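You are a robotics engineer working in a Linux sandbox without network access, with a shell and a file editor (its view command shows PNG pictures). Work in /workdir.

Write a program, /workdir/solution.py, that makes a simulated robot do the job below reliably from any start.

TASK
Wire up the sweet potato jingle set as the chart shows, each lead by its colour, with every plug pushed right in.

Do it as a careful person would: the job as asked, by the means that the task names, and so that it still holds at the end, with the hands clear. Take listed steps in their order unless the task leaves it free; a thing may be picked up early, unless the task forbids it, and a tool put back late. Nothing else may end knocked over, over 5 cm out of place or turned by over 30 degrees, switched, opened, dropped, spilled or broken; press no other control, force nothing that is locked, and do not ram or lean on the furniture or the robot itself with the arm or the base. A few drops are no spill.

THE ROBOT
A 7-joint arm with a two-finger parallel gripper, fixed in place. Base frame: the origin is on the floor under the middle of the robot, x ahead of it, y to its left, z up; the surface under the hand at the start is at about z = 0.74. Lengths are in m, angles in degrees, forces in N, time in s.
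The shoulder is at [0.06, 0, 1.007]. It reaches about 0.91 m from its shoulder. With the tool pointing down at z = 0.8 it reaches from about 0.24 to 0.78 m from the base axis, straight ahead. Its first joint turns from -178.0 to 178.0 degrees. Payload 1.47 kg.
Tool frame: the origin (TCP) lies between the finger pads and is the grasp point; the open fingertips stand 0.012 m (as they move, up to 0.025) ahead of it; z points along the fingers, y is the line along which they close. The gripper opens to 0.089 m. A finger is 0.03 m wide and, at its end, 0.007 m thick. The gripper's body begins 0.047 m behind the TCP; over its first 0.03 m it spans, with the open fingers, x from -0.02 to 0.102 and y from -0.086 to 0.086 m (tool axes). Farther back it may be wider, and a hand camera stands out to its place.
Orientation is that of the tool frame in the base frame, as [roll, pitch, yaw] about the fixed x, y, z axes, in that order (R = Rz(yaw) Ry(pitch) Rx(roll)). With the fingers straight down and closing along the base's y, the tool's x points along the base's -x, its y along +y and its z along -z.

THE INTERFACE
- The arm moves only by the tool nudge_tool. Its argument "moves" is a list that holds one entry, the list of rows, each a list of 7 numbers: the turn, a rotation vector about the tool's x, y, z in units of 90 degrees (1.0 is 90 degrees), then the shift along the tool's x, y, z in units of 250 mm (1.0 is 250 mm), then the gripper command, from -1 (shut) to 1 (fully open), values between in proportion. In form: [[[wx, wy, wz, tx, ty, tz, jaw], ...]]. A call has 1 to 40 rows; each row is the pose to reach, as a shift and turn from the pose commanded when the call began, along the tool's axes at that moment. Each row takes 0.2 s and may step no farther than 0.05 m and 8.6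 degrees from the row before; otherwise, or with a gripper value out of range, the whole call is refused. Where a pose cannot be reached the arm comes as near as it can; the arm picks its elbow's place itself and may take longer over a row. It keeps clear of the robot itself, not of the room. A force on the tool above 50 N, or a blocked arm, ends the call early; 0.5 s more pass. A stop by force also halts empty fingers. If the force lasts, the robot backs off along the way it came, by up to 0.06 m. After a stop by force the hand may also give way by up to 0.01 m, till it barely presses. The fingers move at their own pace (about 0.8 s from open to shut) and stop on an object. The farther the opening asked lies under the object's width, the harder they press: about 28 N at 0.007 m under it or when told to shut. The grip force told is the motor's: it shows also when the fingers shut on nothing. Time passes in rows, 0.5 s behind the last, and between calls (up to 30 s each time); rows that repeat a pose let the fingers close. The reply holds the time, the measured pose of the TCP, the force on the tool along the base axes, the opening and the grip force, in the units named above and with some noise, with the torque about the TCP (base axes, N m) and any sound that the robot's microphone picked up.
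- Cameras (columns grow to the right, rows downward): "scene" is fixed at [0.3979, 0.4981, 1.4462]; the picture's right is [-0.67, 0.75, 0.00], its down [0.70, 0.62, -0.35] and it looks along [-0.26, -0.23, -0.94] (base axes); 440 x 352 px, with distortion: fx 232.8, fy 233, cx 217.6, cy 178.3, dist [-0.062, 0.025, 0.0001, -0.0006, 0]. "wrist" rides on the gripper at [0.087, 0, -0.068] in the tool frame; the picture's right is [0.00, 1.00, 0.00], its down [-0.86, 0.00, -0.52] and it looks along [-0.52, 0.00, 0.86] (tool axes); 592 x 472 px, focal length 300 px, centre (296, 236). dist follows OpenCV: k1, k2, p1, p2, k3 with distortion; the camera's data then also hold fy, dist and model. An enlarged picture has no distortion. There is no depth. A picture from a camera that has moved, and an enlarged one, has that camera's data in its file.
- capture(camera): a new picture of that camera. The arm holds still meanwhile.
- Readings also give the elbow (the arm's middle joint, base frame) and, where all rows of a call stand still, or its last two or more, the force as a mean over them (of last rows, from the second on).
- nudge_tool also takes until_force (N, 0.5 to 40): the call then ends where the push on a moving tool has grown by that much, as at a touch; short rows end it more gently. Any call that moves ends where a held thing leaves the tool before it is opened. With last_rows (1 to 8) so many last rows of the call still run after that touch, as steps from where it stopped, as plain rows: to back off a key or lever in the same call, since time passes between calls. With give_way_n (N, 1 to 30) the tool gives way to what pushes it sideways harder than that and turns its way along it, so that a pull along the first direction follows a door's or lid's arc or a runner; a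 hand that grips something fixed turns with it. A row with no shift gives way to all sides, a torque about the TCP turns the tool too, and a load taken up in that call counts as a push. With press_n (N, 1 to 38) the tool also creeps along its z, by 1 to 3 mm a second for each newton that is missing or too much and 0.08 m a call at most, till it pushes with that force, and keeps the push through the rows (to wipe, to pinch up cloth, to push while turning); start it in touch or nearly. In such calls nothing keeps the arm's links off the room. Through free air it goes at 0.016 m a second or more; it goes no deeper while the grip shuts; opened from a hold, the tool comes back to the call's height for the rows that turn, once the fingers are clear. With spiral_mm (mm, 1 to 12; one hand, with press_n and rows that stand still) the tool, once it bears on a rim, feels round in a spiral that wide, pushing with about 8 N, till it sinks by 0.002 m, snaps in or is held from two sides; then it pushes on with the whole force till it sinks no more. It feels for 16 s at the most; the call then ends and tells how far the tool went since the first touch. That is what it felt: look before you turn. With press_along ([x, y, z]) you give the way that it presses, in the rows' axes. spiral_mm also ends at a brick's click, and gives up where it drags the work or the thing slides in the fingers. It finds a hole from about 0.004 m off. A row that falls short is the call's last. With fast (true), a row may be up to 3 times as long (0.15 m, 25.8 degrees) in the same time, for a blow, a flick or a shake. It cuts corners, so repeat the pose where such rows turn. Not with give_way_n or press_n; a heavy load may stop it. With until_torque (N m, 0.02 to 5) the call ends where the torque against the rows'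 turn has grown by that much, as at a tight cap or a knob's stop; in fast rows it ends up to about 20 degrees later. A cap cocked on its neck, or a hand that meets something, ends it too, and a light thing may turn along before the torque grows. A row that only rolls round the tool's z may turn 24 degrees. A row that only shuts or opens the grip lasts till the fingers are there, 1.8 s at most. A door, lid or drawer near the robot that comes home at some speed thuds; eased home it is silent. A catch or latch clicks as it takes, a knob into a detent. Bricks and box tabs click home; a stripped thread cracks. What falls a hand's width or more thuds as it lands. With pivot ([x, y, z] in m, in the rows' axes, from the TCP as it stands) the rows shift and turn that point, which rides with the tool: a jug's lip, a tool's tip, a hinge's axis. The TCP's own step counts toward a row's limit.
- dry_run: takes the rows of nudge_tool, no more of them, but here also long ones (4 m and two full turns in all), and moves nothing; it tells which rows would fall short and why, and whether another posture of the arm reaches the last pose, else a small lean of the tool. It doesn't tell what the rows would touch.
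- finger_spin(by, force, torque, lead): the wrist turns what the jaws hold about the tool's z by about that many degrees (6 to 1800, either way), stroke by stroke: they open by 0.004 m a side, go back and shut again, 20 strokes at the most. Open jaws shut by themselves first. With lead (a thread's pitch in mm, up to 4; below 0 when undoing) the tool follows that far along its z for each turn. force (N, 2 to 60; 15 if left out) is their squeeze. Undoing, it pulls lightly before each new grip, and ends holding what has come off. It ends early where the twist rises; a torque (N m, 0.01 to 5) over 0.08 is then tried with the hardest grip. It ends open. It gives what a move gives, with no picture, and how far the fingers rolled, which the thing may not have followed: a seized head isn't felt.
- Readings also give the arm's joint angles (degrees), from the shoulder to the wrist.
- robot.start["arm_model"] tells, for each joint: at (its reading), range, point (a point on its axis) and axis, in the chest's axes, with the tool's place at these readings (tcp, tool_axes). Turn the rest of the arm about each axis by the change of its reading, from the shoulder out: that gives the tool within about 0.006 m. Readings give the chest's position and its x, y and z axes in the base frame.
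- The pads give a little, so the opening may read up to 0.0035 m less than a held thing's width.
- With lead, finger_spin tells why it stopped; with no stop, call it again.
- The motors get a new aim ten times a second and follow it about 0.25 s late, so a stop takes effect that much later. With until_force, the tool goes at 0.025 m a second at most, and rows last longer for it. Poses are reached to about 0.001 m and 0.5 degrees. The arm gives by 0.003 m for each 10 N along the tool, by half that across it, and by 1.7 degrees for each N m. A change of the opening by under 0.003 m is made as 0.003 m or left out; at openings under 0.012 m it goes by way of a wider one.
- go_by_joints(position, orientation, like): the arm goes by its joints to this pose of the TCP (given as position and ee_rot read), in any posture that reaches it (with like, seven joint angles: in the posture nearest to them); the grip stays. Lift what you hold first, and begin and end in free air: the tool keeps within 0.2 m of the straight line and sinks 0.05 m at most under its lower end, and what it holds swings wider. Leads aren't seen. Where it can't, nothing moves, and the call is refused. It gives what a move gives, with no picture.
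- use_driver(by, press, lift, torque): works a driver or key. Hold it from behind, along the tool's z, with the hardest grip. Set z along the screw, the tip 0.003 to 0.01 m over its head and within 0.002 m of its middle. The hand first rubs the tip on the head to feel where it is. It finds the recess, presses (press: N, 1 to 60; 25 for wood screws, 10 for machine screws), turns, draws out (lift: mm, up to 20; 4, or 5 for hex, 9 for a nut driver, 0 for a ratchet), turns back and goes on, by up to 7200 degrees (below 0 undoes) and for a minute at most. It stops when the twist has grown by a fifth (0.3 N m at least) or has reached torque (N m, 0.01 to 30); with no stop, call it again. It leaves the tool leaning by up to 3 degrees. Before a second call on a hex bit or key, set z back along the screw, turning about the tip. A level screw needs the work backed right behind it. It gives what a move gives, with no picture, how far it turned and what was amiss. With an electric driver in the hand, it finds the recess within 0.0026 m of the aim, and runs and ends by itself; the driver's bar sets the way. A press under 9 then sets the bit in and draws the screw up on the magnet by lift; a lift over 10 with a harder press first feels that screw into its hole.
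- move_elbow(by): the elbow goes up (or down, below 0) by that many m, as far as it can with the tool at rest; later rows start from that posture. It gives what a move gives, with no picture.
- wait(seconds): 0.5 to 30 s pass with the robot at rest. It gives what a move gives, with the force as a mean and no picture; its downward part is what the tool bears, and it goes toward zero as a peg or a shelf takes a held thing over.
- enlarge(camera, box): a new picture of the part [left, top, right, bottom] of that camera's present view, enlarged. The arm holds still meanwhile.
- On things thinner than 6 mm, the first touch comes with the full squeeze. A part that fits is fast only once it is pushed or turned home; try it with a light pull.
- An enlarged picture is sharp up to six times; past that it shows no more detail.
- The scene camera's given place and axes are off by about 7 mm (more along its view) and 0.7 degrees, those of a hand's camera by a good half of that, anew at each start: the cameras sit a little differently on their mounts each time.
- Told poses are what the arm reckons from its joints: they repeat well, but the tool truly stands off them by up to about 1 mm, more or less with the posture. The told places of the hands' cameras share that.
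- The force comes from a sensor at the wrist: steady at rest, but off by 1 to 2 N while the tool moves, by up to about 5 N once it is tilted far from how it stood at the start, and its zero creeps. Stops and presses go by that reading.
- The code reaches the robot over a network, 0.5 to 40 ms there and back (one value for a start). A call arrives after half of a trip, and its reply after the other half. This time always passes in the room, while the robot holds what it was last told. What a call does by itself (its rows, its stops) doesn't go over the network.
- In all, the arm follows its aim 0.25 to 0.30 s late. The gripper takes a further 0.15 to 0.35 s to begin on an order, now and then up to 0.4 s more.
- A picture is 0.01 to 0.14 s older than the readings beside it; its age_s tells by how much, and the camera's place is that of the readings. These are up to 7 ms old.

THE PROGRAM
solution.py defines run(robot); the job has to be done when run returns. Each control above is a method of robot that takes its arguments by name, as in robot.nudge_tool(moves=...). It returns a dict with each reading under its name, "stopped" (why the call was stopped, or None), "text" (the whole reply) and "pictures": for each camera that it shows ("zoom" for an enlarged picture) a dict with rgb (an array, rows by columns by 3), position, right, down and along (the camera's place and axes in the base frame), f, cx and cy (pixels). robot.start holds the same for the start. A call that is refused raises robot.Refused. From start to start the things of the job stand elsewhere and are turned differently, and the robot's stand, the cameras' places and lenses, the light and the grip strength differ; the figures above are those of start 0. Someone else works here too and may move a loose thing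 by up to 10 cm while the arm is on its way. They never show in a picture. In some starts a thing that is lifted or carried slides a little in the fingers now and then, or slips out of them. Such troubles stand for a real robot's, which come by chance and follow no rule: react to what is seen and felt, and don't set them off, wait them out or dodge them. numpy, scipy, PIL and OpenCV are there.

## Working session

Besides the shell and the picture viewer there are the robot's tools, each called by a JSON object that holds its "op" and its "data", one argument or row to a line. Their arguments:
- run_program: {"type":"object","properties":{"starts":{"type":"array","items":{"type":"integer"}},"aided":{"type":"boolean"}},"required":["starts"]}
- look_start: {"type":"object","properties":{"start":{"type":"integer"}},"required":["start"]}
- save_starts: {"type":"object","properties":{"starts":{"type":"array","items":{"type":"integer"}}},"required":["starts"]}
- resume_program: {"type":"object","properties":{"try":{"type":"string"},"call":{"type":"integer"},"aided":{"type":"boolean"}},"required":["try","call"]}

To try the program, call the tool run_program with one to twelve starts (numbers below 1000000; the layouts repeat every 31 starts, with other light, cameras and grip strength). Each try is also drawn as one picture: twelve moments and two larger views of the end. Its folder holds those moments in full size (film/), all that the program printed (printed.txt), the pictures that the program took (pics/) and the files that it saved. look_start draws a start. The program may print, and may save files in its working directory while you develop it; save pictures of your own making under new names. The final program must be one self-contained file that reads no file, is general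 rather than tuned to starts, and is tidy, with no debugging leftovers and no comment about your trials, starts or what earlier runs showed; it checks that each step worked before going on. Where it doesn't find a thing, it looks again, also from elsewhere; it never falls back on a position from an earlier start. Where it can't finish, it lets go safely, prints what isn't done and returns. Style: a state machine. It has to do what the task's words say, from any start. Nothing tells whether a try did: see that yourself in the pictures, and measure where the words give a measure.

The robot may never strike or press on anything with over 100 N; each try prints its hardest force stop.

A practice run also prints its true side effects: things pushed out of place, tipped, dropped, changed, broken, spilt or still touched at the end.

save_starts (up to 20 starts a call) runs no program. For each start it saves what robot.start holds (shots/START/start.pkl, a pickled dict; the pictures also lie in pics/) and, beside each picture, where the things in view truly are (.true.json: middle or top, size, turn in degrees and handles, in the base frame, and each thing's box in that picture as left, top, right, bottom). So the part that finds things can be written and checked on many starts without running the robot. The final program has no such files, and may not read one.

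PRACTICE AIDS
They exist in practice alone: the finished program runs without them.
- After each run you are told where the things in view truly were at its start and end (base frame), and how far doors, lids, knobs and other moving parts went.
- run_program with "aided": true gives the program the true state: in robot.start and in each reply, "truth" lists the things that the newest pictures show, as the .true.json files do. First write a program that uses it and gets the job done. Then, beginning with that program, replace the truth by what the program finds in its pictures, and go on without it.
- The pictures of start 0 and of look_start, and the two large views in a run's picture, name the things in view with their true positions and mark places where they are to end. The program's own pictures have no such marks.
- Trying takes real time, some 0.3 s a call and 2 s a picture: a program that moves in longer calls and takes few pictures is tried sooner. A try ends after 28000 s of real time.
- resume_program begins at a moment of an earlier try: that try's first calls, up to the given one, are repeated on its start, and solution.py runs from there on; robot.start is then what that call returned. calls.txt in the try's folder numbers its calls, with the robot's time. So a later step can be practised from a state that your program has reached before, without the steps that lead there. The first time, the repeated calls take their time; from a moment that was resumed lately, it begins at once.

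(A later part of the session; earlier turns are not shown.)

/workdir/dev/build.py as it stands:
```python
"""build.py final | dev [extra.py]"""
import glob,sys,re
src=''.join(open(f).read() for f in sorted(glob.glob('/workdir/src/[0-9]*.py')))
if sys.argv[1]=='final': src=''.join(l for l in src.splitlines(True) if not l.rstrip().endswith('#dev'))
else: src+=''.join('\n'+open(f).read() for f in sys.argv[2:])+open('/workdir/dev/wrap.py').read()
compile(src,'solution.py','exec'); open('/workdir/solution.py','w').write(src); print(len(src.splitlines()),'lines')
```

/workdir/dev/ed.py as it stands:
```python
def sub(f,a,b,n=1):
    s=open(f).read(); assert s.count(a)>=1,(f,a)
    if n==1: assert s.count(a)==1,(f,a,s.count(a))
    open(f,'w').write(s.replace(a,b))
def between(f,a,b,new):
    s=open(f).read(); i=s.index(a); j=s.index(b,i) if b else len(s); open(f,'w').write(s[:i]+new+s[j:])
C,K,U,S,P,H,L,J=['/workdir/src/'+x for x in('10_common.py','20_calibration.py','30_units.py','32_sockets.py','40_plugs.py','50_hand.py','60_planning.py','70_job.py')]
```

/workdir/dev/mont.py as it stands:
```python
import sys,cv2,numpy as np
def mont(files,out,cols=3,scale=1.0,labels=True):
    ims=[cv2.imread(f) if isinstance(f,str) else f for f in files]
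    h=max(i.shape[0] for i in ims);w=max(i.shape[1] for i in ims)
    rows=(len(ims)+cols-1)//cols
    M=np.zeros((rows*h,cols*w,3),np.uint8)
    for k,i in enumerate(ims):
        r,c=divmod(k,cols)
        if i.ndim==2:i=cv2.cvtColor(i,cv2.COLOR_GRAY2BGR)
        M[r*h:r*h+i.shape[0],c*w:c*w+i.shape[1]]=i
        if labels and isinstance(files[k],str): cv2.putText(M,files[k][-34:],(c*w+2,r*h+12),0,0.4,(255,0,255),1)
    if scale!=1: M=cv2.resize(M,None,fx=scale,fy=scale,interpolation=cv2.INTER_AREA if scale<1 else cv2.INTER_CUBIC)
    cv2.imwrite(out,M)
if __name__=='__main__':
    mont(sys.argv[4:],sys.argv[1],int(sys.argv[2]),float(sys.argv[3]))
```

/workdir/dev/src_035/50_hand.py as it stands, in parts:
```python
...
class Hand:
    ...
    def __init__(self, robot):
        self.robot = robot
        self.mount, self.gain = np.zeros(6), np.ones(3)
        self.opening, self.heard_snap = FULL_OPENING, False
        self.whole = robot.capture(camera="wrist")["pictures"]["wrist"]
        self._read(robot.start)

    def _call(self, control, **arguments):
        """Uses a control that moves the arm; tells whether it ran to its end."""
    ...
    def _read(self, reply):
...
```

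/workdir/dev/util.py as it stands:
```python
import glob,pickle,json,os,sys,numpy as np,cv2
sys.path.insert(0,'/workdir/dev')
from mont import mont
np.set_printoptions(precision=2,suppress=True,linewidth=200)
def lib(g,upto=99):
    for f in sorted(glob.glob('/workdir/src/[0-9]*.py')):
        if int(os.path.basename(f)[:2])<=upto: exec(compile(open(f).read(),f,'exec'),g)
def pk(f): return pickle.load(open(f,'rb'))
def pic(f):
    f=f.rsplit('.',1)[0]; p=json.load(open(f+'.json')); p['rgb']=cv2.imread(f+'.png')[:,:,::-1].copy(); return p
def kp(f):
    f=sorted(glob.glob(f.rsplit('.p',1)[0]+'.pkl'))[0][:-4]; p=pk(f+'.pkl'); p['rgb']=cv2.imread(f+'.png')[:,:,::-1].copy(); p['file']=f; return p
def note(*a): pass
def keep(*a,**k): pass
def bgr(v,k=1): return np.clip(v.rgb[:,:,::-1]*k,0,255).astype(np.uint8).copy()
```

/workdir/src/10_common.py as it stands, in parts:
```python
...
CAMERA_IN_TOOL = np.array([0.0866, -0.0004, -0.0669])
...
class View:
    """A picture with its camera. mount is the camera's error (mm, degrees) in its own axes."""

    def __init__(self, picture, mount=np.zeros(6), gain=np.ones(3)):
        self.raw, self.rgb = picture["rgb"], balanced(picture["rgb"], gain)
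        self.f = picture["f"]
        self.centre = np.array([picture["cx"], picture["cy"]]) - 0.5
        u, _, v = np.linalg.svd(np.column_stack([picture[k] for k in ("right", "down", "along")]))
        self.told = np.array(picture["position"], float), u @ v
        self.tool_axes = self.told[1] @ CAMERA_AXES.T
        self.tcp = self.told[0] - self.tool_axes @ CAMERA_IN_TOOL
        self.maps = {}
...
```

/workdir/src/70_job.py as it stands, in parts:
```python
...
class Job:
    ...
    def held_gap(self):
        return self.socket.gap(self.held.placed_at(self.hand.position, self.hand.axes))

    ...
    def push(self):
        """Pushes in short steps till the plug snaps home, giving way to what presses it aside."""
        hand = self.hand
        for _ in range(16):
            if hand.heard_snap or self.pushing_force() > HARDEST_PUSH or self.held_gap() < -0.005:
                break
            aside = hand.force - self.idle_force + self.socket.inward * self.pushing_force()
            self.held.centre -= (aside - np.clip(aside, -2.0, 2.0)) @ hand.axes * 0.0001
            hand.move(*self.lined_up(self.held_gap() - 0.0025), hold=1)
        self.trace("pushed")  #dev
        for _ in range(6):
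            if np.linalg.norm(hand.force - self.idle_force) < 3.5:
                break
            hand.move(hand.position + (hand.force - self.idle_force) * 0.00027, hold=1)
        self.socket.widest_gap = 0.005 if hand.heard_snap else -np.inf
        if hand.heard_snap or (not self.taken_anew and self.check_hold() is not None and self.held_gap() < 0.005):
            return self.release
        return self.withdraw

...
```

```bash
cd /workdir && python3 dev/ev.py -a runs/035_start230 runs/036_start209 runs/032_start138| cut -c1-150; grep -E "^(mount|battery|sensor|player|speaker|lantern)" runs/035_start230/log.txt runs/036_start209/log.txt; cat src/20_calibration.py src/32_sockets.py
```

```text
## runs/035_start230
k011 red top1.00 0/57 batt hov1.00 h2.49:0.5 ring[-4.3 -0.3] T-1.7/-4N P2.8/-9N* seat1.00:-2.1
k017 red top1.00 0/0 play hov1.00 h2.17:1. ring[-4.9 0.9] T-1.8/-1N P3.7/-11N* seat1.00:-3.1
k023 yellow top1.00 0/0 lant hov1.00 h1.91:0.5 ring[-4.7 -0.] T-2./-5N P3.8/-13N* seat1.00:-3.2
k029 yellow top1.00 0/0 play hov1.00 h2.38:0.5 ring[-5.1 -0.5] T-2.4/-0N P4.3/-15N* seat1.00:-3.4
k035 blue top1.00 0/0 spea hov1.00 h1.79:0.5 ring[-4.8 0.2] T-4.6/1N P4.5/-15N* seat1.00:-3.3
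k041 blue top1.00 0/0 play hov.94 h2.11:0. ring[-4.7 -0.2] T-3.6/3N P4.5/-13N* seat1.00:-4.1
k047 green top1.00 0/16 sens hov.77 h2.02:0.2 ring[-4.7 -0.4] T-3.3/3N P3.3/-11N* seat1.00:-2.8
k053 green top1.00 0/0 play hov1.00 h2.11:0. ring[-4.7 0.3] T-4.6/1N P4.8/-12N* seat1.00:-3.7
REVIEW seat1.00:-3.1 seat1.00:-3.9 seat1.00:-4.4 seat.80:-4.8 seat1.00:-4.2 seat1.00:-3.7 seat1.00:-3.3 seat1.00:-2.3 FINISH
## runs/036_start209
k011 yellow top1.00 0/0 lant hov1.00 h1.14:1.8 ring[2.5 0.1] T-10.8/-0N S-6.1/-12N P-1.8/-14N* seat1.00:2.5
k017 yellow top1.00 0/0 play hov1.00 h1.77:1.5 ring[1.1 -0.9] T-8.7/-0N S-4.6/-0N P-1.5/-12N* seat1.00:1.9
k023 red top1.00 0/0 batt hov1.00 h1.74:0.8 ring[2.9 0.3] T-9.1/-0N REACH#143 S-4.9/-11N P-1.6/-14N* seat1.00:0.6
k029 red top1.00 0/0 play hov1.00 h2.00:1.2 ring[1.5 0.9] T-7.4/-1N S-4./-10N P-0.3/-13N* seat1.00:1.5
k035 green top1.00 0/0 sens hov1.00 h1.47:2.8 ring[2.3 0.1] T-13.1/-0N S-5.8/-1N P-1.3/-16N* seat1.00:2.4
k041 green top1.00 0/0 play hov1.00 h2.13:1. ring[1.3 0.] T-12.8/-0N S-6.4/-0N P-1.2/-16N* seat1.00:2.1
k047 blue top1.00 0/0 spea hov1.00 h1.01:2.5 ring[2.7 0.5] T-8.9/0N P-0.4/-15N* seat1.00:2.3
k053 blue top1.00 0/0 play hov.98 h1.35:1.5 ring[1. -0.5] T-10.2/0N P-0.5/-17N* seat1.00:1.6
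REVIEW seat1.00:2.5 seat1.00:2.5 seat1.00:2.2 seat.98:1.8 seat1.00:1.6 seat1.00:1.6 RESEAT P5.4/-0N WITHDRAW PUT_DOWN seat.00:1.0
k066 red top1.00 0/0 play hov1.00 h1.95:1.2 ring[0.6 0.] T-8.1/-1N S-4.6/-4N P-0.2/-15N* seat1.00:2.2
REVIEW seat1.00:2.4 seat1.00:3.1 seat1.00:2.7 seat1.00:1.8 seat1.00:1.9 seat1.00:2.0 seat1.00:2.7 seat1.00:2.1 FINISH
## runs/032_start138
k011 red top1.00 0/0 batt hov1.00 h2.40:0.5 ring[-1.8 0.2] T-3./0N P1.3/-9N* seat1.00:-0.4
k017 red top1.00 0/0 play hov1.00 h2.34:0.8 ring[-2.7 0.2] T-2.4/-1N P2.3/-9N* seat1.00:-1.6
k023 blue top1.00 0/0 spea hov1.00 h1.17:1.2 ring[-2.6 -0.4] T-6.4/3N P8./-20N* seat1.00:-2.9
k029 blue top1.00 0/0 play hov.94 h1.91:-0.8 ring[-2.6 -0.5] T-7.2/-0N P3.1/-17N* seat1.00:-2.2
k035 green top1.00 0/0 sens hov1.00 h1.67:-0.2 ring[-2.9 -0.2] T-2.7/-0N P2.4/-14N* seat1.00:-1.6
k041 green top1.00 0/0 play hov1.00 h2.21:0.8 ring[-2.5 -0.1] T-6.5/-1N P3.1/-13N* seat1.00:-2.7
k047 yellow top1.00 0/0 lant hov1.00 h1.94:0.2 ring[-2.6 -0.4] T-3./0N P4.9/-19N* seat1.00:-3.4
k053 yellow top1.00 0/0 play hov1.00 h2.14:0.2 ring[-2.3 -0.8] T-3.7/1N P2.7/-9N* seat1.00:-3.2
REVIEW seat1.00:-3.8 seat1.00:-3.1 seat1.00:-2.1 seat.90:-2.3 seat1.00:-2.2 seat1.00:-1.2 seat1.00:-1.5 seat1.00:0.2 FINISH
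runs/035_start230/log.txt:mount [ -0.1564   2.0931 -10.2733   0.149    0.1208  -0.3759]
runs/035_start230/log.txt:battery True [0.2157 0.704  0.774 ] 45.0
runs/035_start230/log.txt:sensor True [0.3147 0.6055 0.774 ] 45.0
runs/035_start230/log.txt:player True [0.4598 0.4601 0.774 ] 45.0
runs/035_start230/log.txt:speaker True [0.6052 0.3151 0.774 ] 45.0
runs/035_start230/log.txt:lantern True [0.7039 0.2159 0.774 ] 45.0
runs/036_start209/log.txt:mount [ -0.7193   1.5844 -10.37     0.3201  -0.3977   0.0555]
runs/036_start209/log.txt:battery True [0.2143 0.7036 0.774 ] 45.3
runs/036_start209/log.txt:sensor True [0.3142 0.6052 0.774 ] 45.1
runs/036_start209/log.txt:player True [0.4592 0.4603 0.774 ] 45.3
runs/036_start209/log.txt:speaker True [0.6044 0.3144 0.774 ] 45.6
runs/036_start209/log.txt:lantern True [0.7039 0.216  0.774 ] 45.6


# ---------------------------------------------------------------- the hand's camera

def edge_offsets(view, inside, edges, reach):
    """Finds model edges (point, direction, outward side) in a picture.

    Gives the found pixel places, the outward normals there and which edges were found.
    """
    uv = view.project(edges[:, 0])
    along = view.project(edges[:, 0] + edges[:, 1] * 1e-3) - uv
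    normals = along[:, ::-1] * [1, -1] / np.linalg.norm(along, axis=1, keepdims=True)
    outward = view.project(edges[:, 0] + edges[:, 2] * 1e-3) - uv
    normals *= np.sign((outward * normals).sum(1, keepdims=True))
    offsets = find_edges(inside, view.rgb, uv, normals, reach)
    found = np.isfinite(offsets)
    return (uv + normals * offsets[:, None])[found], normals[found], found


def finger_edges(view, opening):
    """Points on the outline of the two fingers, each with its direction and outward side."""
    wide = opening > 0.05
    tip, pad = (9.8 if wide else 22.7), opening * 500.0
    lines = [((15.9, pad + 3, tip), (15.9, pad + 6, tip), (0, 0, 1), 4),
             ((15.9, pad + 7, tip - 3), (15.9, pad + 7, tip - 11), (0, 1, 0), 6),
             ((9, pad, tip + 1), (-10, pad, tip + 1), (0, -1, 0), 8),
             ((-14.4, pad, tip - 6), (-14.4, pad, tip - 30), (0, -1, 0), 8),
             ((7.8, pad + 14, tip - 13), (7.8, pad + 14, tip - 25), (0, 1, 0), 8)]
    if not wide:
        lines.append(((7.8, pad + 8.3, tip - 8.9), (7.8, pad + 13, tip - 8.9), (0, 0, 1), 3))
    edges = np.array([(point * 1e-3, np.subtract(end, start) / 20.0, side)
                      for start, end, side, count in lines for point in np.linspace(start, end, count)])
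    edges = np.concatenate([edges, edges * [1, -1, 1]]) @ view.tool_axes.T
    edges[:, 0] += view.tcp
    return edges


def fit_mount(shots):
    """The camera's error from (view, opening) pairs, or None where the fingers don't show well."""
    spread = np.array([3.0, 3.0, 5.0, 0.3, 0.3, 0.3])
    models = [(view, finger_edges(view, opening)) for view, opening in shots]
    shifts = grid(np.arange(-10, 11), np.arange(-10, 11), np.arange(-16, 17, 1.5))
    score = 0.0
    for view, edges in models:
        view.set_mount(np.zeros(6))
        points = edges[:, 0] - (shifts @ view.axes.T * 1e-3)[:, None]
        score += (view.look_up("finger", points - edges[:, 2] * 0.001, 0.0)
                  - view.look_up("finger", points + edges[:, 2] * 0.001, 0.0)).sum(1)
    mount = np.r_[shifts[np.argmax(score)], 0.0, 0.0, 0.0]
    for reach in (10, 5, 3):
        seen = []
        for view, edges in models:
            view.set_mount(mount)
            uv, normals, found = edge_offsets(view, view.map("finger"), edges, reach)
            seen.append((view, edges[found, 0], uv, normals))

        def misfit(trial):
            parts = []
            for view, points, uv, normals in seen:
                view.set_mount(trial)
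                parts.append(((view.project(points) - uv) * normals).sum(1) * 2000.0 / view.f)
            return np.concatenate(parts + [trial / spread])

        result = least_squares(misfit, mount, loss="soft_l1", max_nfev=20)
        mount = result.x
    matched = (np.abs(result.fun[:-6]) < 3.0).sum()
    return mount if matched > 0.65 * sum(len(edges) for _, edges in models) else None


def face_image(view, name, centre, heading, across, heights):
    """The named map on an upright plane through centre: one row for each height above it."""
    points = centre + heights[:, None, None] * UP + across[:, None] * way(heading + 90)
    return view.look_up(name, points), points


def find_ring(view, centre, heading, radius, reach, surround=0.01):
    """The mouth of the socket near centre, or None: a dark spot in a lighter ring on a plain face."""
    cell = 0.0002
    steps = np.arange(-reach - surround, reach + surround, cell)
    grey, points = face_image(view, "grey", centre, heading, steps, steps)
    light = cv2.GaussianBlur(np.log(np.nan_to_num(grey) + 0.1), (0, 0), 1.0)
    middle = cv2.GaussianBlur(light, (0, 0), radius / cell / 3)
    rises = np.array([ndimage.shift(light, way(angle)[:2] * (radius - 0.0001) / cell, order=1, mode="nearest")
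                      - middle for angle in range(0, 360, 20)])
    distance = np.linalg.norm(grid(*[np.arange(-surround, surround + cell / 2, cell)] * 2), axis=1)
    around = ((distance > radius + 0.0012) & (distance < surround)).reshape(2 * round(surround / cell) + 1, -1)
    clutter = mean_under(np.abs(light - middle), around) + 0.005
    score = np.minimum(np.sort(rises, 0)[2], 0.5) / clutter * (np.abs(points - centre).max(2) < reach)
    find_ring.dbg = score.max(), clutter.ravel()[np.argmax(score)], (score * (np.linalg.norm(points - points.reshape(-1, 3)[np.argmax(score)], axis=2) > .004)).max()  #dev
    if score.max() < 7.0:
        return None
    near = np.linalg.norm(points - points.reshape(-1, 3)[np.argmax(score)], axis=2) < 0.002
    strength = rises.mean(0) * near
    weight = np.maximum(strength - 0.85 * strength.max(), 0.0)
    return view.on_level(view.project(np.tensordot(weight, points, 2) / weight.sum()), SOCKET_Z)


def face_heading(view, unit):
    """The heading at which the edges and the lettering of a face lie most nearly level."""
    across = np.arange(0.005 - unit.width / 2, unit.width / 2 - 0.005, 0.0005)
    heights = np.arange(-0.04, 0.035, 0.00025)
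    headings = unit.heading + np.arange(-12, 12.1, 0.25)
    sharpness = []
    for heading in headings:
        grey, _ = face_image(view, "grey", unit.face, heading, across, heights)
        lead, _ = face_image(view, "lead", unit.face, heading, across, heights)
        plain = cv2.dilate(np.nan_to_num(lead), np.ones((13, 5))) < 0.6
        sharpness.append((np.nansum(np.gradient(grey, axis=0) * plain, 1) ** 2).sum())
    return float(headings[np.argmax(ndimage.gaussian_filter1d(sharpness, 2.0))])


def refine_unit(view, unit, reach=0.022):
    """Sets the unit's face and heading from a near view of its sockets; tells whether they showed."""
    mouths = {index: find_ring(view, unit.socket(index), unit.heading, radius, reach)
              for index, radius in enumerate(unit.rings)}
    mouths = {index: mouth for index, mouth in mouths.items() if mouth is not None}
    if len(mouths) < min(len(unit.rings), 3):
        return False
    if len(mouths) > 1:
        pitch = np.polyfit(list(mouths), np.array(list(mouths.values())), 1)[0]
        unit.pitch = np.linalg.norm(pitch)  #dev
        if abs(np.linalg.norm(pitch) - SOCKET_PITCH) > 0.002:
            return False
        unit.heading = heading_of(pitch) + 90.0
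    shifts = np.array([mouth - unit.socket(index) for index, mouth in mouths.items()])
    unit.face = unit.face + shifts.mean(0)
    if len(mouths) == 1:
        unit.heading = face_heading(view, unit)
    return np.ptp(shifts, axis=0).max() < 0.003


def read_chart(view, player):
    """The colours of the chart's lines from the top down, or None where they don't all show."""
    across, heights = np.arange(-0.16, 0.16, 0.002), np.arange(-0.1, 0.22, 0.002)
    lines = []
    for colour in COLOURS:
        image, _ = face_image(view, colour, player.face + way(player.heading) * 0.19, player.heading,
                              across, heights)
        bars = cv2.morphologyEx(cv2.dilate(np.nan_to_num(image), np.ones((7, 1))), cv2.MORPH_OPEN, np.ones((1, 35)))
        labels, count = ndimage.label(bars > 0.12)
        if count == 0:
            return None
        strongest = 1 + np.argmax(ndimage.sum(bars, labels, range(1, count + 1)))
        lines.append((*ndimage.center_of_mass(labels == strongest), colour))
    rows, columns, colours = zip(*sorted(lines, reverse=True))
    gaps = -np.diff(rows)
    return colours if gaps.min() > max(8, 0.5 * gaps.max()) and np.ptp(columns) < 30 else None
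```

```bash
cd /workdir && cat > /tmp/a.py <<'EOF'
import sys,re; sys.path.insert(0,'dev')
from util import *
g=dict(note=note,keep=keep); lib(g); globals().update(g)
np.set_printoptions(precision=1,suppress=True)
for d in sorted(glob.glob('runs/03[2-6]_*')):
    L=open(d+'/log.txt').read().split('\n'); offs=[];ring=[];P=[];mount=None
    for i,l in enumerate(L):
        if l.startswith('mount'): mount=l
        m=re.match(r'   \[pic (k\d+_held\w+)',l)
        if m and L[i-1].startswith('  #'):
            pos=np.array(L[i-1].split()[2:5],float); p=kp(d+'/'+m[1]+'.png'); v=View(p)
            offs.append((v.tcp-pos)@v.tool_axes*1e3)
        m=re.match(r'! ring \[.*?\] \[ *(\S+)',l)
        if l.startswith('! ring'): r=float(m[1]) if m else None
        m=re.match(r'! pushed \[ *(\S+).*True',l)
        if m and r is not None and len(ring)<8: ring.append(r); P.append(float(m[1]))
    if offs: print(d[5:],np.mean(offs,0),p['mount'],'ring %.1f P %.1f sum %.1f'%(np.median(ring),np.median(P),np.median(np.add(ring,P))),p['age_s'])
EOF
python3 /tmp/a.py
```

```text
032_start111 [0.1 0.1 0.1] [ 1.4  2.4  2.1 -0.1 -0.   0.1] ring -0.2 P 1.1 sum 0.8 0.034
032_start120 [0.1 0.1 0.2] [ 1.4  3.8  1.8  0.   0.2 -0. ] ring -0.5 P 0.8 sum 0.7 0.067
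032_start137 [0.  0.2 0.1] [ 2.1 -3.1 -4.4 -0.1 -0.1 -0.3] ring -0.4 P -0.2 sum -0.7 0.015
032_start138 [-1.5  0.1  2.6] [  0.    1.5 -10.2  -0.   -0.2   0.3] ring -2.6 P 2.9 sum 0.5 0.08
032_start153 [ 0.  -0.  -0.1] [-2.5  1.  -7.3  0.1 -0.3  0.2] ring 0.1 P -1.4 sum -1.1 0.03
032_start161 [-0.   0.1 -0.1] [ 1.2  0.1 -3.  -0.  -0.4  0.2] ring -0.1 P -0.4 sum -0.9 0.018
032_start179 [0.1 0.1 0. ] [ 4.6  1.5 -6.5 -0.3 -0.1 -0.1] ring -0.6 P 0.1 sum -0.4 0.107
032_start183 [0.  0.  0.1] [ 2.1  0.4 -2.1  0.7 -0.1  0.6] ring 0.5 P 0.1 sum 0.5 0.111
032_start68 [-0.1 -0.   0. ] [-2.4 -1.1  1.1  0.5 -0.2 -0.1] ring 0.6 P -0.1 sum 0.7 0.023
032_start89 [0.1 0.1 0.1] [-3.7  2.6 -2.6 -0.4 -0.1  0.1] ring -0.1 P 0.8 sum 0.2 0.031
034_start100 [ 0. -0. -0.] [ 2.5  3.4 -4.5  0.3  0.3  0. ] ring 0.6 P 0.5 sum 1.3 0.101
034_start104 [ 0.1  0.  -0. ] [ 3.  -1.7 -5.2  0.3 -0.3  0.4] ring -0.4 P 0.4 sum 0.0 0.027
034_start109 [ 0.  0. -0.] [ 3.1 -0.3 -4.7  0.7  0.   0.1] ring 0.3 P 0.0 sum 0.4 0.072
034_start136 [ 0.  -0.1  0.1] [-3.6 -0.2 -3.6 -0.  -0.4  0.3] ring 0.2 P 0.4 sum 0.3 0.052
034_start141 [ 0.  -0.1 -0. ] [ 0.1  1.1 -2.6  0.   0.  -0.3] ring -0.1 P 0.7 sum 0.1 0.109
034_start148 [0.4 0.  0.2] [ 4.8  5.7  1.2  0.1 -0.2  0. ] ring -0.1 P 1.6 sum 1.5 0.081
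034_start158 [0.1 0.  0.1] [-4.   1.5 -3.6 -0.1  0.4  0.1] ring 0.4 P 0.0 sum 0.4 0.036
034_start164 [0.  0.1 0. ] [-0.7  2.7 -2.3  0.1  0.3  0.2] ring 0.2 P 0.7 sum 1.1 0.026
034_start174 [ 0.1 -0.1  0.1] [ 4.2  1.4  0.9  0.3  0.1 -0.1] ring -0.1 P 0.6 sum 0.4 0.071
034_start175 [ 0.1 -0.   0.1] [-5.2 -0.1 -2.9  0.2 -0.2  0.4] ring 0.6 P 0.8 sum 1.6 0.111
034_start195 [-0.   0.  -0.1] [-0.8  2.   5.9  0.6 -0.   0. ] ring 0.5 P 0.6 sum 1.1 0.034
034_start196 [0.  0.1 0. ] [ 0.7 -0.6 -5.7  0.  -0.   0.1] ring -0.2 P -0.2 sum -0.4 0.031
035_start200 [ 0.  -0.1  0. ] [ 0.8  1.2  0.5 -0.  -0.6  0. ] ring -0.4 P 0.5 sum 0.2 0.027
035_start201 [ 0.1 -0.1  0.2] [ 0.1  2.3 -4.4  0.5  0.1 -0.1] ring 0.5 P 0.9 sum 1.4 0.05
035_start202 [-0.1 -0.  -0.1] [-3.9  0.3  1.4 -0.1  0.2  0.4] ring -0.1 P -0.8 sum -0.4 0.038
035_start203 [-0.   0.1 -0.1] [ 0.7 -1.2  3.4  0.4  0.1 -0.1] ring 0.1 P 1.6 sum 1.2 0.021
035_start204 [-0.   0.1 -0. ] [ 0.9 -1.2 -1.5  0.3 -0.4 -0.1] ring 0.6 P 0.2 sum 0.6 0.139
035_start207 [-0.  -0.1  0. ] [ 1.6  4.2  3.7 -0.6 -0.2  0.1] ring -0.2 P 0.2 sum 0.1 0.033
035_start208 [ 0.2 -0.1  0.2] [-1.1  0.5 -0.1 -0.1  0.1  0.2] ring 0.5 P 1.2 sum 1.6 0.022
035_start213 [ 0.1 -0.1  0.1] [ 1.8  0.8  3.4  0.3 -0.3  0.1] ring 0.3 P 0.0 sum -0.2 0.089
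035_start223 [0.1 0.1 0.1] [ 3.1  1.5 -0.   0.3 -0.1  0.1] ring -0.5 P -0.2 sum -0.7 0.128
035_start226 [0.2 0.1 0.1] [-0.1 -1.3  4.5  0.1 -0.2 -0.1] ring 0.3 P 0.5 sum 0.5 0.038
035_start227 [ 0.  -0.  -0.1] [0.6 3.  5.2 0.5 0.1 0.1] ring 0.3 P -0.5 sum -0.2 0.039
035_start230 [-3.1  0.1  5.1] [ -0.2   2.1 -10.3   0.1   0.1  -0.4] ring -4.7 P 4.0 sum -0.9 0.028
036_start204 [-0.1  0.2 -0.1] [ 0.9 -1.3 -1.4  0.3 -0.4 -0.1] ring -0.4 P -0.6 sum -0.9 0.141
036_start205 [-0.   0.2  0. ] [ 3.   1.4 -1.8  0.4 -0.2 -0.2] ring -0.6 P 0.3 sum 0.0 0.118
036_start206 [ 0.  -0.1  0.1] [-2.2 -3.   6.4 -0.1 -0.   0. ] ring -0.1 P -0.1 sum 0.1 0.038
036_start209 [0.1 0.1 0.1] [ -0.7   1.6 -10.4   0.3  -0.4   0.1] ring 1.9 P -1.2 sum 0.8 0.106
036_start210 [-0.1  0.  -0.2] [-2.9 -1.1  4.  -0.1 -0.2 -0.2] ring -0.9 P -0.2 sum -1.0 0.088
036_start211 [-0.  -0.1  0.1] [-1.   0.5  1.1 -0.1  0.1 -0. ] ring -0.3 P 0.7 sum 0.2 0.034
036_start212 [ 0.1 -0.1  0.2] [ 0.5 -2.3 -2.  -0.1  0.2  0.1] ring 0.0 P -0.6 sum -0.7 0.103
036_start235 [-0.   0.1 -0.1] [-0.5  2.2 -0.7  0.1  0.6 -0.6] ring 0.2 P -0.3 sum -0.3 0.021
```

```bash
cd /workdir && cat > /tmp/a.py <<'EOF'
import sys,re; sys.path.insert(0,'dev')
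from util import *
g=dict(note=note,keep=keep); lib(g); globals().update(g)
np.set_printoptions(precision=2,suppress=True)
R=[]
for f in sorted(glob.glob('shots/*/start.pkl'),key=lambda f:int(f.split('/')[1])):
    s=pk(f); p=s['pictures']['wrist']; ax=Rotation.from_euler('xyz',s['ee_rot'],degrees=True).as_matrix()
    v=View(p)
    r=np.r_[((np.array(p['position'])-s['position'])@ax-CAMERA_IN_TOOL)*1e3,Rotation.from_matrix(ax.T@v.tool_axes).as_rotvec(degrees=True),p['f'],p['cx'],p['cy'],s['width']*1e3,np.array(s['chest position'])*1e3]
    R.append(r)
    if np.abs(r[:3]).max()>0.6 or np.abs(r[3:6]).max()>0.25: print(f,r)
R=np.array(R); print(len(R)); print(R.min(0));print(np.median(R,0));print(R.max(0))
EOF
python3 /tmp/a.py; grep -n "CAMERA_IN_TOOL\|View(" src/* dev/*.py | cut -c1-170
```

```text
shots/16/start.pkl [  -0.42    0.1     0.85    0.02   -0.02    0.04  300.3   296.    236.     88.9     0.2     0.   1007.3 ]
shots/138/start.pkl [  -1.4     0.      2.4    -0.03    0.13    0.04  300.3   296.    236.     88.8    -0.1     0.   1007.2 ]
shots/169/start.pkl [   0.98    0.08    0.65    0.      0.08    0.04  300.3   296.    236.     88.9    -0.1    -0.1  1006.9 ]
131
[  -1.4    -0.4    -0.3    -0.17   -0.13   -0.15  300.3   296.    236.     88.7    -0.2    -0.2  1006.8 ]
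[   0.      0.03    0.05    0.01    0.02   -0.    300.3   296.    236.     88.8     0.      0.   1007.  ]
[   0.98    0.5     2.4     0.17    0.16    0.15  300.3   296.    236.     89.      0.3     0.2  1007.3 ]
src/10_common.py:63:CAMERA_IN_TOOL = np.array([0.0866, -0.0004, -0.0669])
src/10_common.py:164:        self.tcp = self.told[0] - self.tool_axes @ CAMERA_IN_TOOL
src/50_hand.py:49:        position = target - tool_axes(angles) @ (CAMERA_IN_TOOL + CAMERA_AXES[:, 2] * distance)
src/50_hand.py:144:        return View(picture, self.mount, self.gain)
src/50_hand.py:150:        local = ((point - self.position) @ self.axes - CAMERA_IN_TOOL) @ CAMERA_AXES - self.mount[:3] * 1e-3
dev/cams.py:9:    w=WOOD/g; v=View(p,gain=g); t=cv2.erode(np.uint8(v.map('table')>.9),np.ones((9,9)))>0
dev/fing.py:18:    D.append([(View(p,gain=g),p) for p in [pk(f'runs/010_start{s}/{n}.pkl') for n in('f88','f14')]])
dev/land.py:20:        pl=units['player']; views=[View(p,p['mount'],p['gain']) for p in ps]
dev/t_bias.py:8:        p=kp(f); c=f[:-4].split('_')[-1]; v=View(p,p['mount'],p['gain']); c0=v.on_level([296,236],LYING_Z); T=tru(p,c)
dev/t_cal.py:7:    m=fit_mount([(View(p,gain=g),p['width']) for p in [pk(f'runs/010_start{s}/{n}.pkl') for n in('f88','f14')]])
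dev/t_cal.py:12:    v=View(pk(f'runs/010_start{s}/{n}.pkl'),*M[s]); im=np.zeros(v.rgb.shape,np.float32)
dev/t_cross.py:5:    p=kp(f); v=View(p,p['mount'],p['gain']); col=f[:-4].split('_')[-1]
dev/t_cross2.py:5:    p=kp(f); v=View(p,p['mount'],p['gain']); col=f[:-4].split('_')[-1]
dev/t_held.py:15:        p=kp('/workdir/runs/'+f+'*.png'); v=View(p,p['mount'],p['gain']); c=p['file'].split('_')[-1]
dev/t_model.py:8:        p=kp(f); c=f[:-4].split('_')[-1]; v=View(p,p['mount'],p['gain']); c0=v.on_level([296,236],LYING_Z); T=tru(p,c)
dev/t_order.py:18:    row=U['player']; t=Table([View(p,p['mount'],p['gain']) for p in P],Plan(row.face-way(row.heading)*.17,.48,.0015),U)
dev/t_pinch.py:8:    row=U['player']; V=[View(p,p['mount'],p['gain']) for p in P]; t=Table(V,Plan(row.face-way(row.heading)*.17,.48,.0015),U)
dev/t_plug.py:10:        P=[kp(f'{d}/k*_{n}_{c}') for n in('top','hov')]; V=[View(p,p['mount'],p['gain']) for p in P]
dev/t_sock.py:6:        p=kp(f'{d}/k*_{u.name}'); v=View(p,p['mount'],p['gain']); u.face,u.heading=p['face'],p['heading']
dev/t_sock.py:11:            out.append('p%.1f fh%.1f'%(getattr(u,'pitch',0)*1e3,face_heading(v,u))); p=kp(f'{d}/k*_chart'); c=read_chart(View(p,p['mount'],p['gain']),u);
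dev/t_tilt.py:6:    p=kp(f); v=View(p,p['mount'],p['gain']); c=p['file'].split('_')[-1]
dev/t_units.py:7:    V=[View(pk(f'runs/010_start{s}/{n}.pkl'),*M[s]) for n in names]
dev/units_test.py:16:    u=find_units([View(pert(p),p['mount'],g) for p in ps],b)
dev/x_survey.py:4:    hand.move(*hand.aim(at_height(way(b)*.47,TABLE_Z),b+180,85,.5)); v=hand.look(); hand.gain=wood_gain(v.picture); V=[View(v.picture,gain=hand.gain)]; 
```

```bash
cd /workdir && cat > /tmp/e.py <<'EOF'
import sys; sys.path.insert(0,'dev')
from ed import *
sub(C,'''    """A picture with its camera. mount is the camera's error (mm, degrees) in its own axes."""

    def __init__(self, picture, mount=np.zeros(6), gain=np.ones(3)):''','''    """A picture with its camera: its told place in the tool, and its error (mount; mm, degrees) in its own axes."""

    def __init__(self, picture, mount=np.zeros(6), gain=np.ones(3), in_tool=CAMERA_IN_TOOL):''')
sub(C,"self.tool_axes @ CAMERA_IN_TOOL","self.tool_axes @ in_tool")
sub(H,"View(picture, self.mount, self.gain)","View(picture, self.mount, self.gain, self.camera_in_tool)")
sub(H,"@ self.axes - CAMERA_IN_TOOL) @","@ self.axes - self.camera_in_tool) @")
sub(H,'''        self._read(robot.start)
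''','''        self._read(robot.start)
        self.camera_in_tool = (self.whole["position"] - self.position) @ self.axes
''')
sub(J,"self.held_gap() < -0.005:","self.held_gap() < -0.008:")
sub(J,"widest_gap = 0.005 if hand.heard_snap","widest_gap = 0.007 if hand.heard_snap")
EOF
python3 /tmp/e.py; python3 dev/build.py dev; cat dev/wrap.py | head -60
```

```text
1659 lines


# ================================================================ development wrapper
import pickle, time, traceback
np.set_printoptions(precision=4, suppress=True, linewidth=250, legacy='1.25')
DEV = dict(n=0, pics=0, truth=None, t0=time.time())
def note(*a):
    with open("log.txt", "a") as f: print(*a, file=f)
def keep(name, view=None, **extra):
    p = dict(DEV["pic"] if view is None else view.picture); p.update(extra)
    if view is not None: p.update(mount=view.mount, gain=view.gain)
    DEV["pics"] += 1; name = "k%03d_%s" % (DEV["pics"], name)
    cv2.imwrite(name + ".png", p.pop("rgb")[:, :, ::-1]); pickle.dump(p, open(name + ".pkl", "wb")); note("   [pic", name + "]")
def truth_plugs(colour):
    return [(np.array(t["centre"]), t["yaw"] + 90, t.get("tilt")) for t in DEV["truth"] or [] if t["name"] == colour + " plug" and "yaw" in t]
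def report(tag, plug, found, *more):
    T = truth_plugs(plug.colour); a = angles_of(plug.axes); e = ""
    if T:
        c, h, tilt = min(T, key=lambda t: np.linalg.norm(t[0] - plug.centre))
        e = "err %.1f %.1f %.1f h%.1f tilt%s" % (*(plug.along((PIN_LENGTH[plug.colour] - .0095) / 2) - c) @ frame(h) * 1e3, wrap(a[0] - h), tilt)
    note(">", tag, plug.colour, plug.centre, "a %.0f %.1f %.0f" % tuple(a), "q%.2f" % found, "ch", fit_plug.dbg[0].round(1), e, *more)
class Spy:
    def __init__(s, r): s.r = r; s.start = r.start; s.Refused = r.Refused; s.last = r.start
    def __getattr__(s, name):
        def call(**kw):
            DEV["n"] += 1
            r = getattr(s.r, name)(**kw)
            if name in ("capture", "enlarge"):
                DEV["truth"] = r.get("truth")
                for p in r["pictures"].values(): p.update(truth=r.get("truth"), width=s.last["width"]); DEV["pic"] = p
            elif name == "dry_run": note("  #%d dry" % DEV["n"], {k: v for k, v in r.items() if k != "pictures"})
            else:
                s.last = r; a = angles_of(Rotation.from_euler("xyz", r["ee_rot"], degrees=True).as_matrix() * FLIP)
                note("  #%d t%.0f/%.0f" % (DEV["n"], r["t"], time.time() - DEV["t0"]), "%.4f %.4f %.4f" % tuple(r["position"]), "a %.0f %.0f %.0f" % tuple(a), "F %.0f %.0f %.0f" % tuple(np.array(r["force"]) @ frame(a[0])),
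                     "w%.1f" % (r["width"] * 1e3), "q", *[round(q) for q in r["joint angles"]], *["%s=%s" % (k, v) for k, v in kw.items() if k not in ("moves", "press_along")], r["stopped"] or "",
                     *[l for l in r["text"].split("\n") if "sound" in l or "heard" in l or "short" in l])
            return r
        return call
_run = run
def run(robot):
    try: _run(Spy(robot))
    except Exception:
        note(traceback.format_exc()); print(traceback.format_exc()[-400:])
def peek(self, tag):
    if DEV["truth"] is None: return
    r = self.hand.robot.capture(camera="scene"); keep("s_" + tag); row = self.units["player"]; DEV["truth"] = DEV["truth"] or []
    T = sorted([row.local(t["centre"]) for t in r.get("truth") or [] if t["name"] == self.lead.colour + " plug"], key=lambda p: p[2])
    note("! peek", tag, "tcp %.2f %.2f %.2f" % tuple(row.local(self.hand.position)), *["plug %.2f %.2f %.3f" % tuple(p) for p in T[:1]])
```

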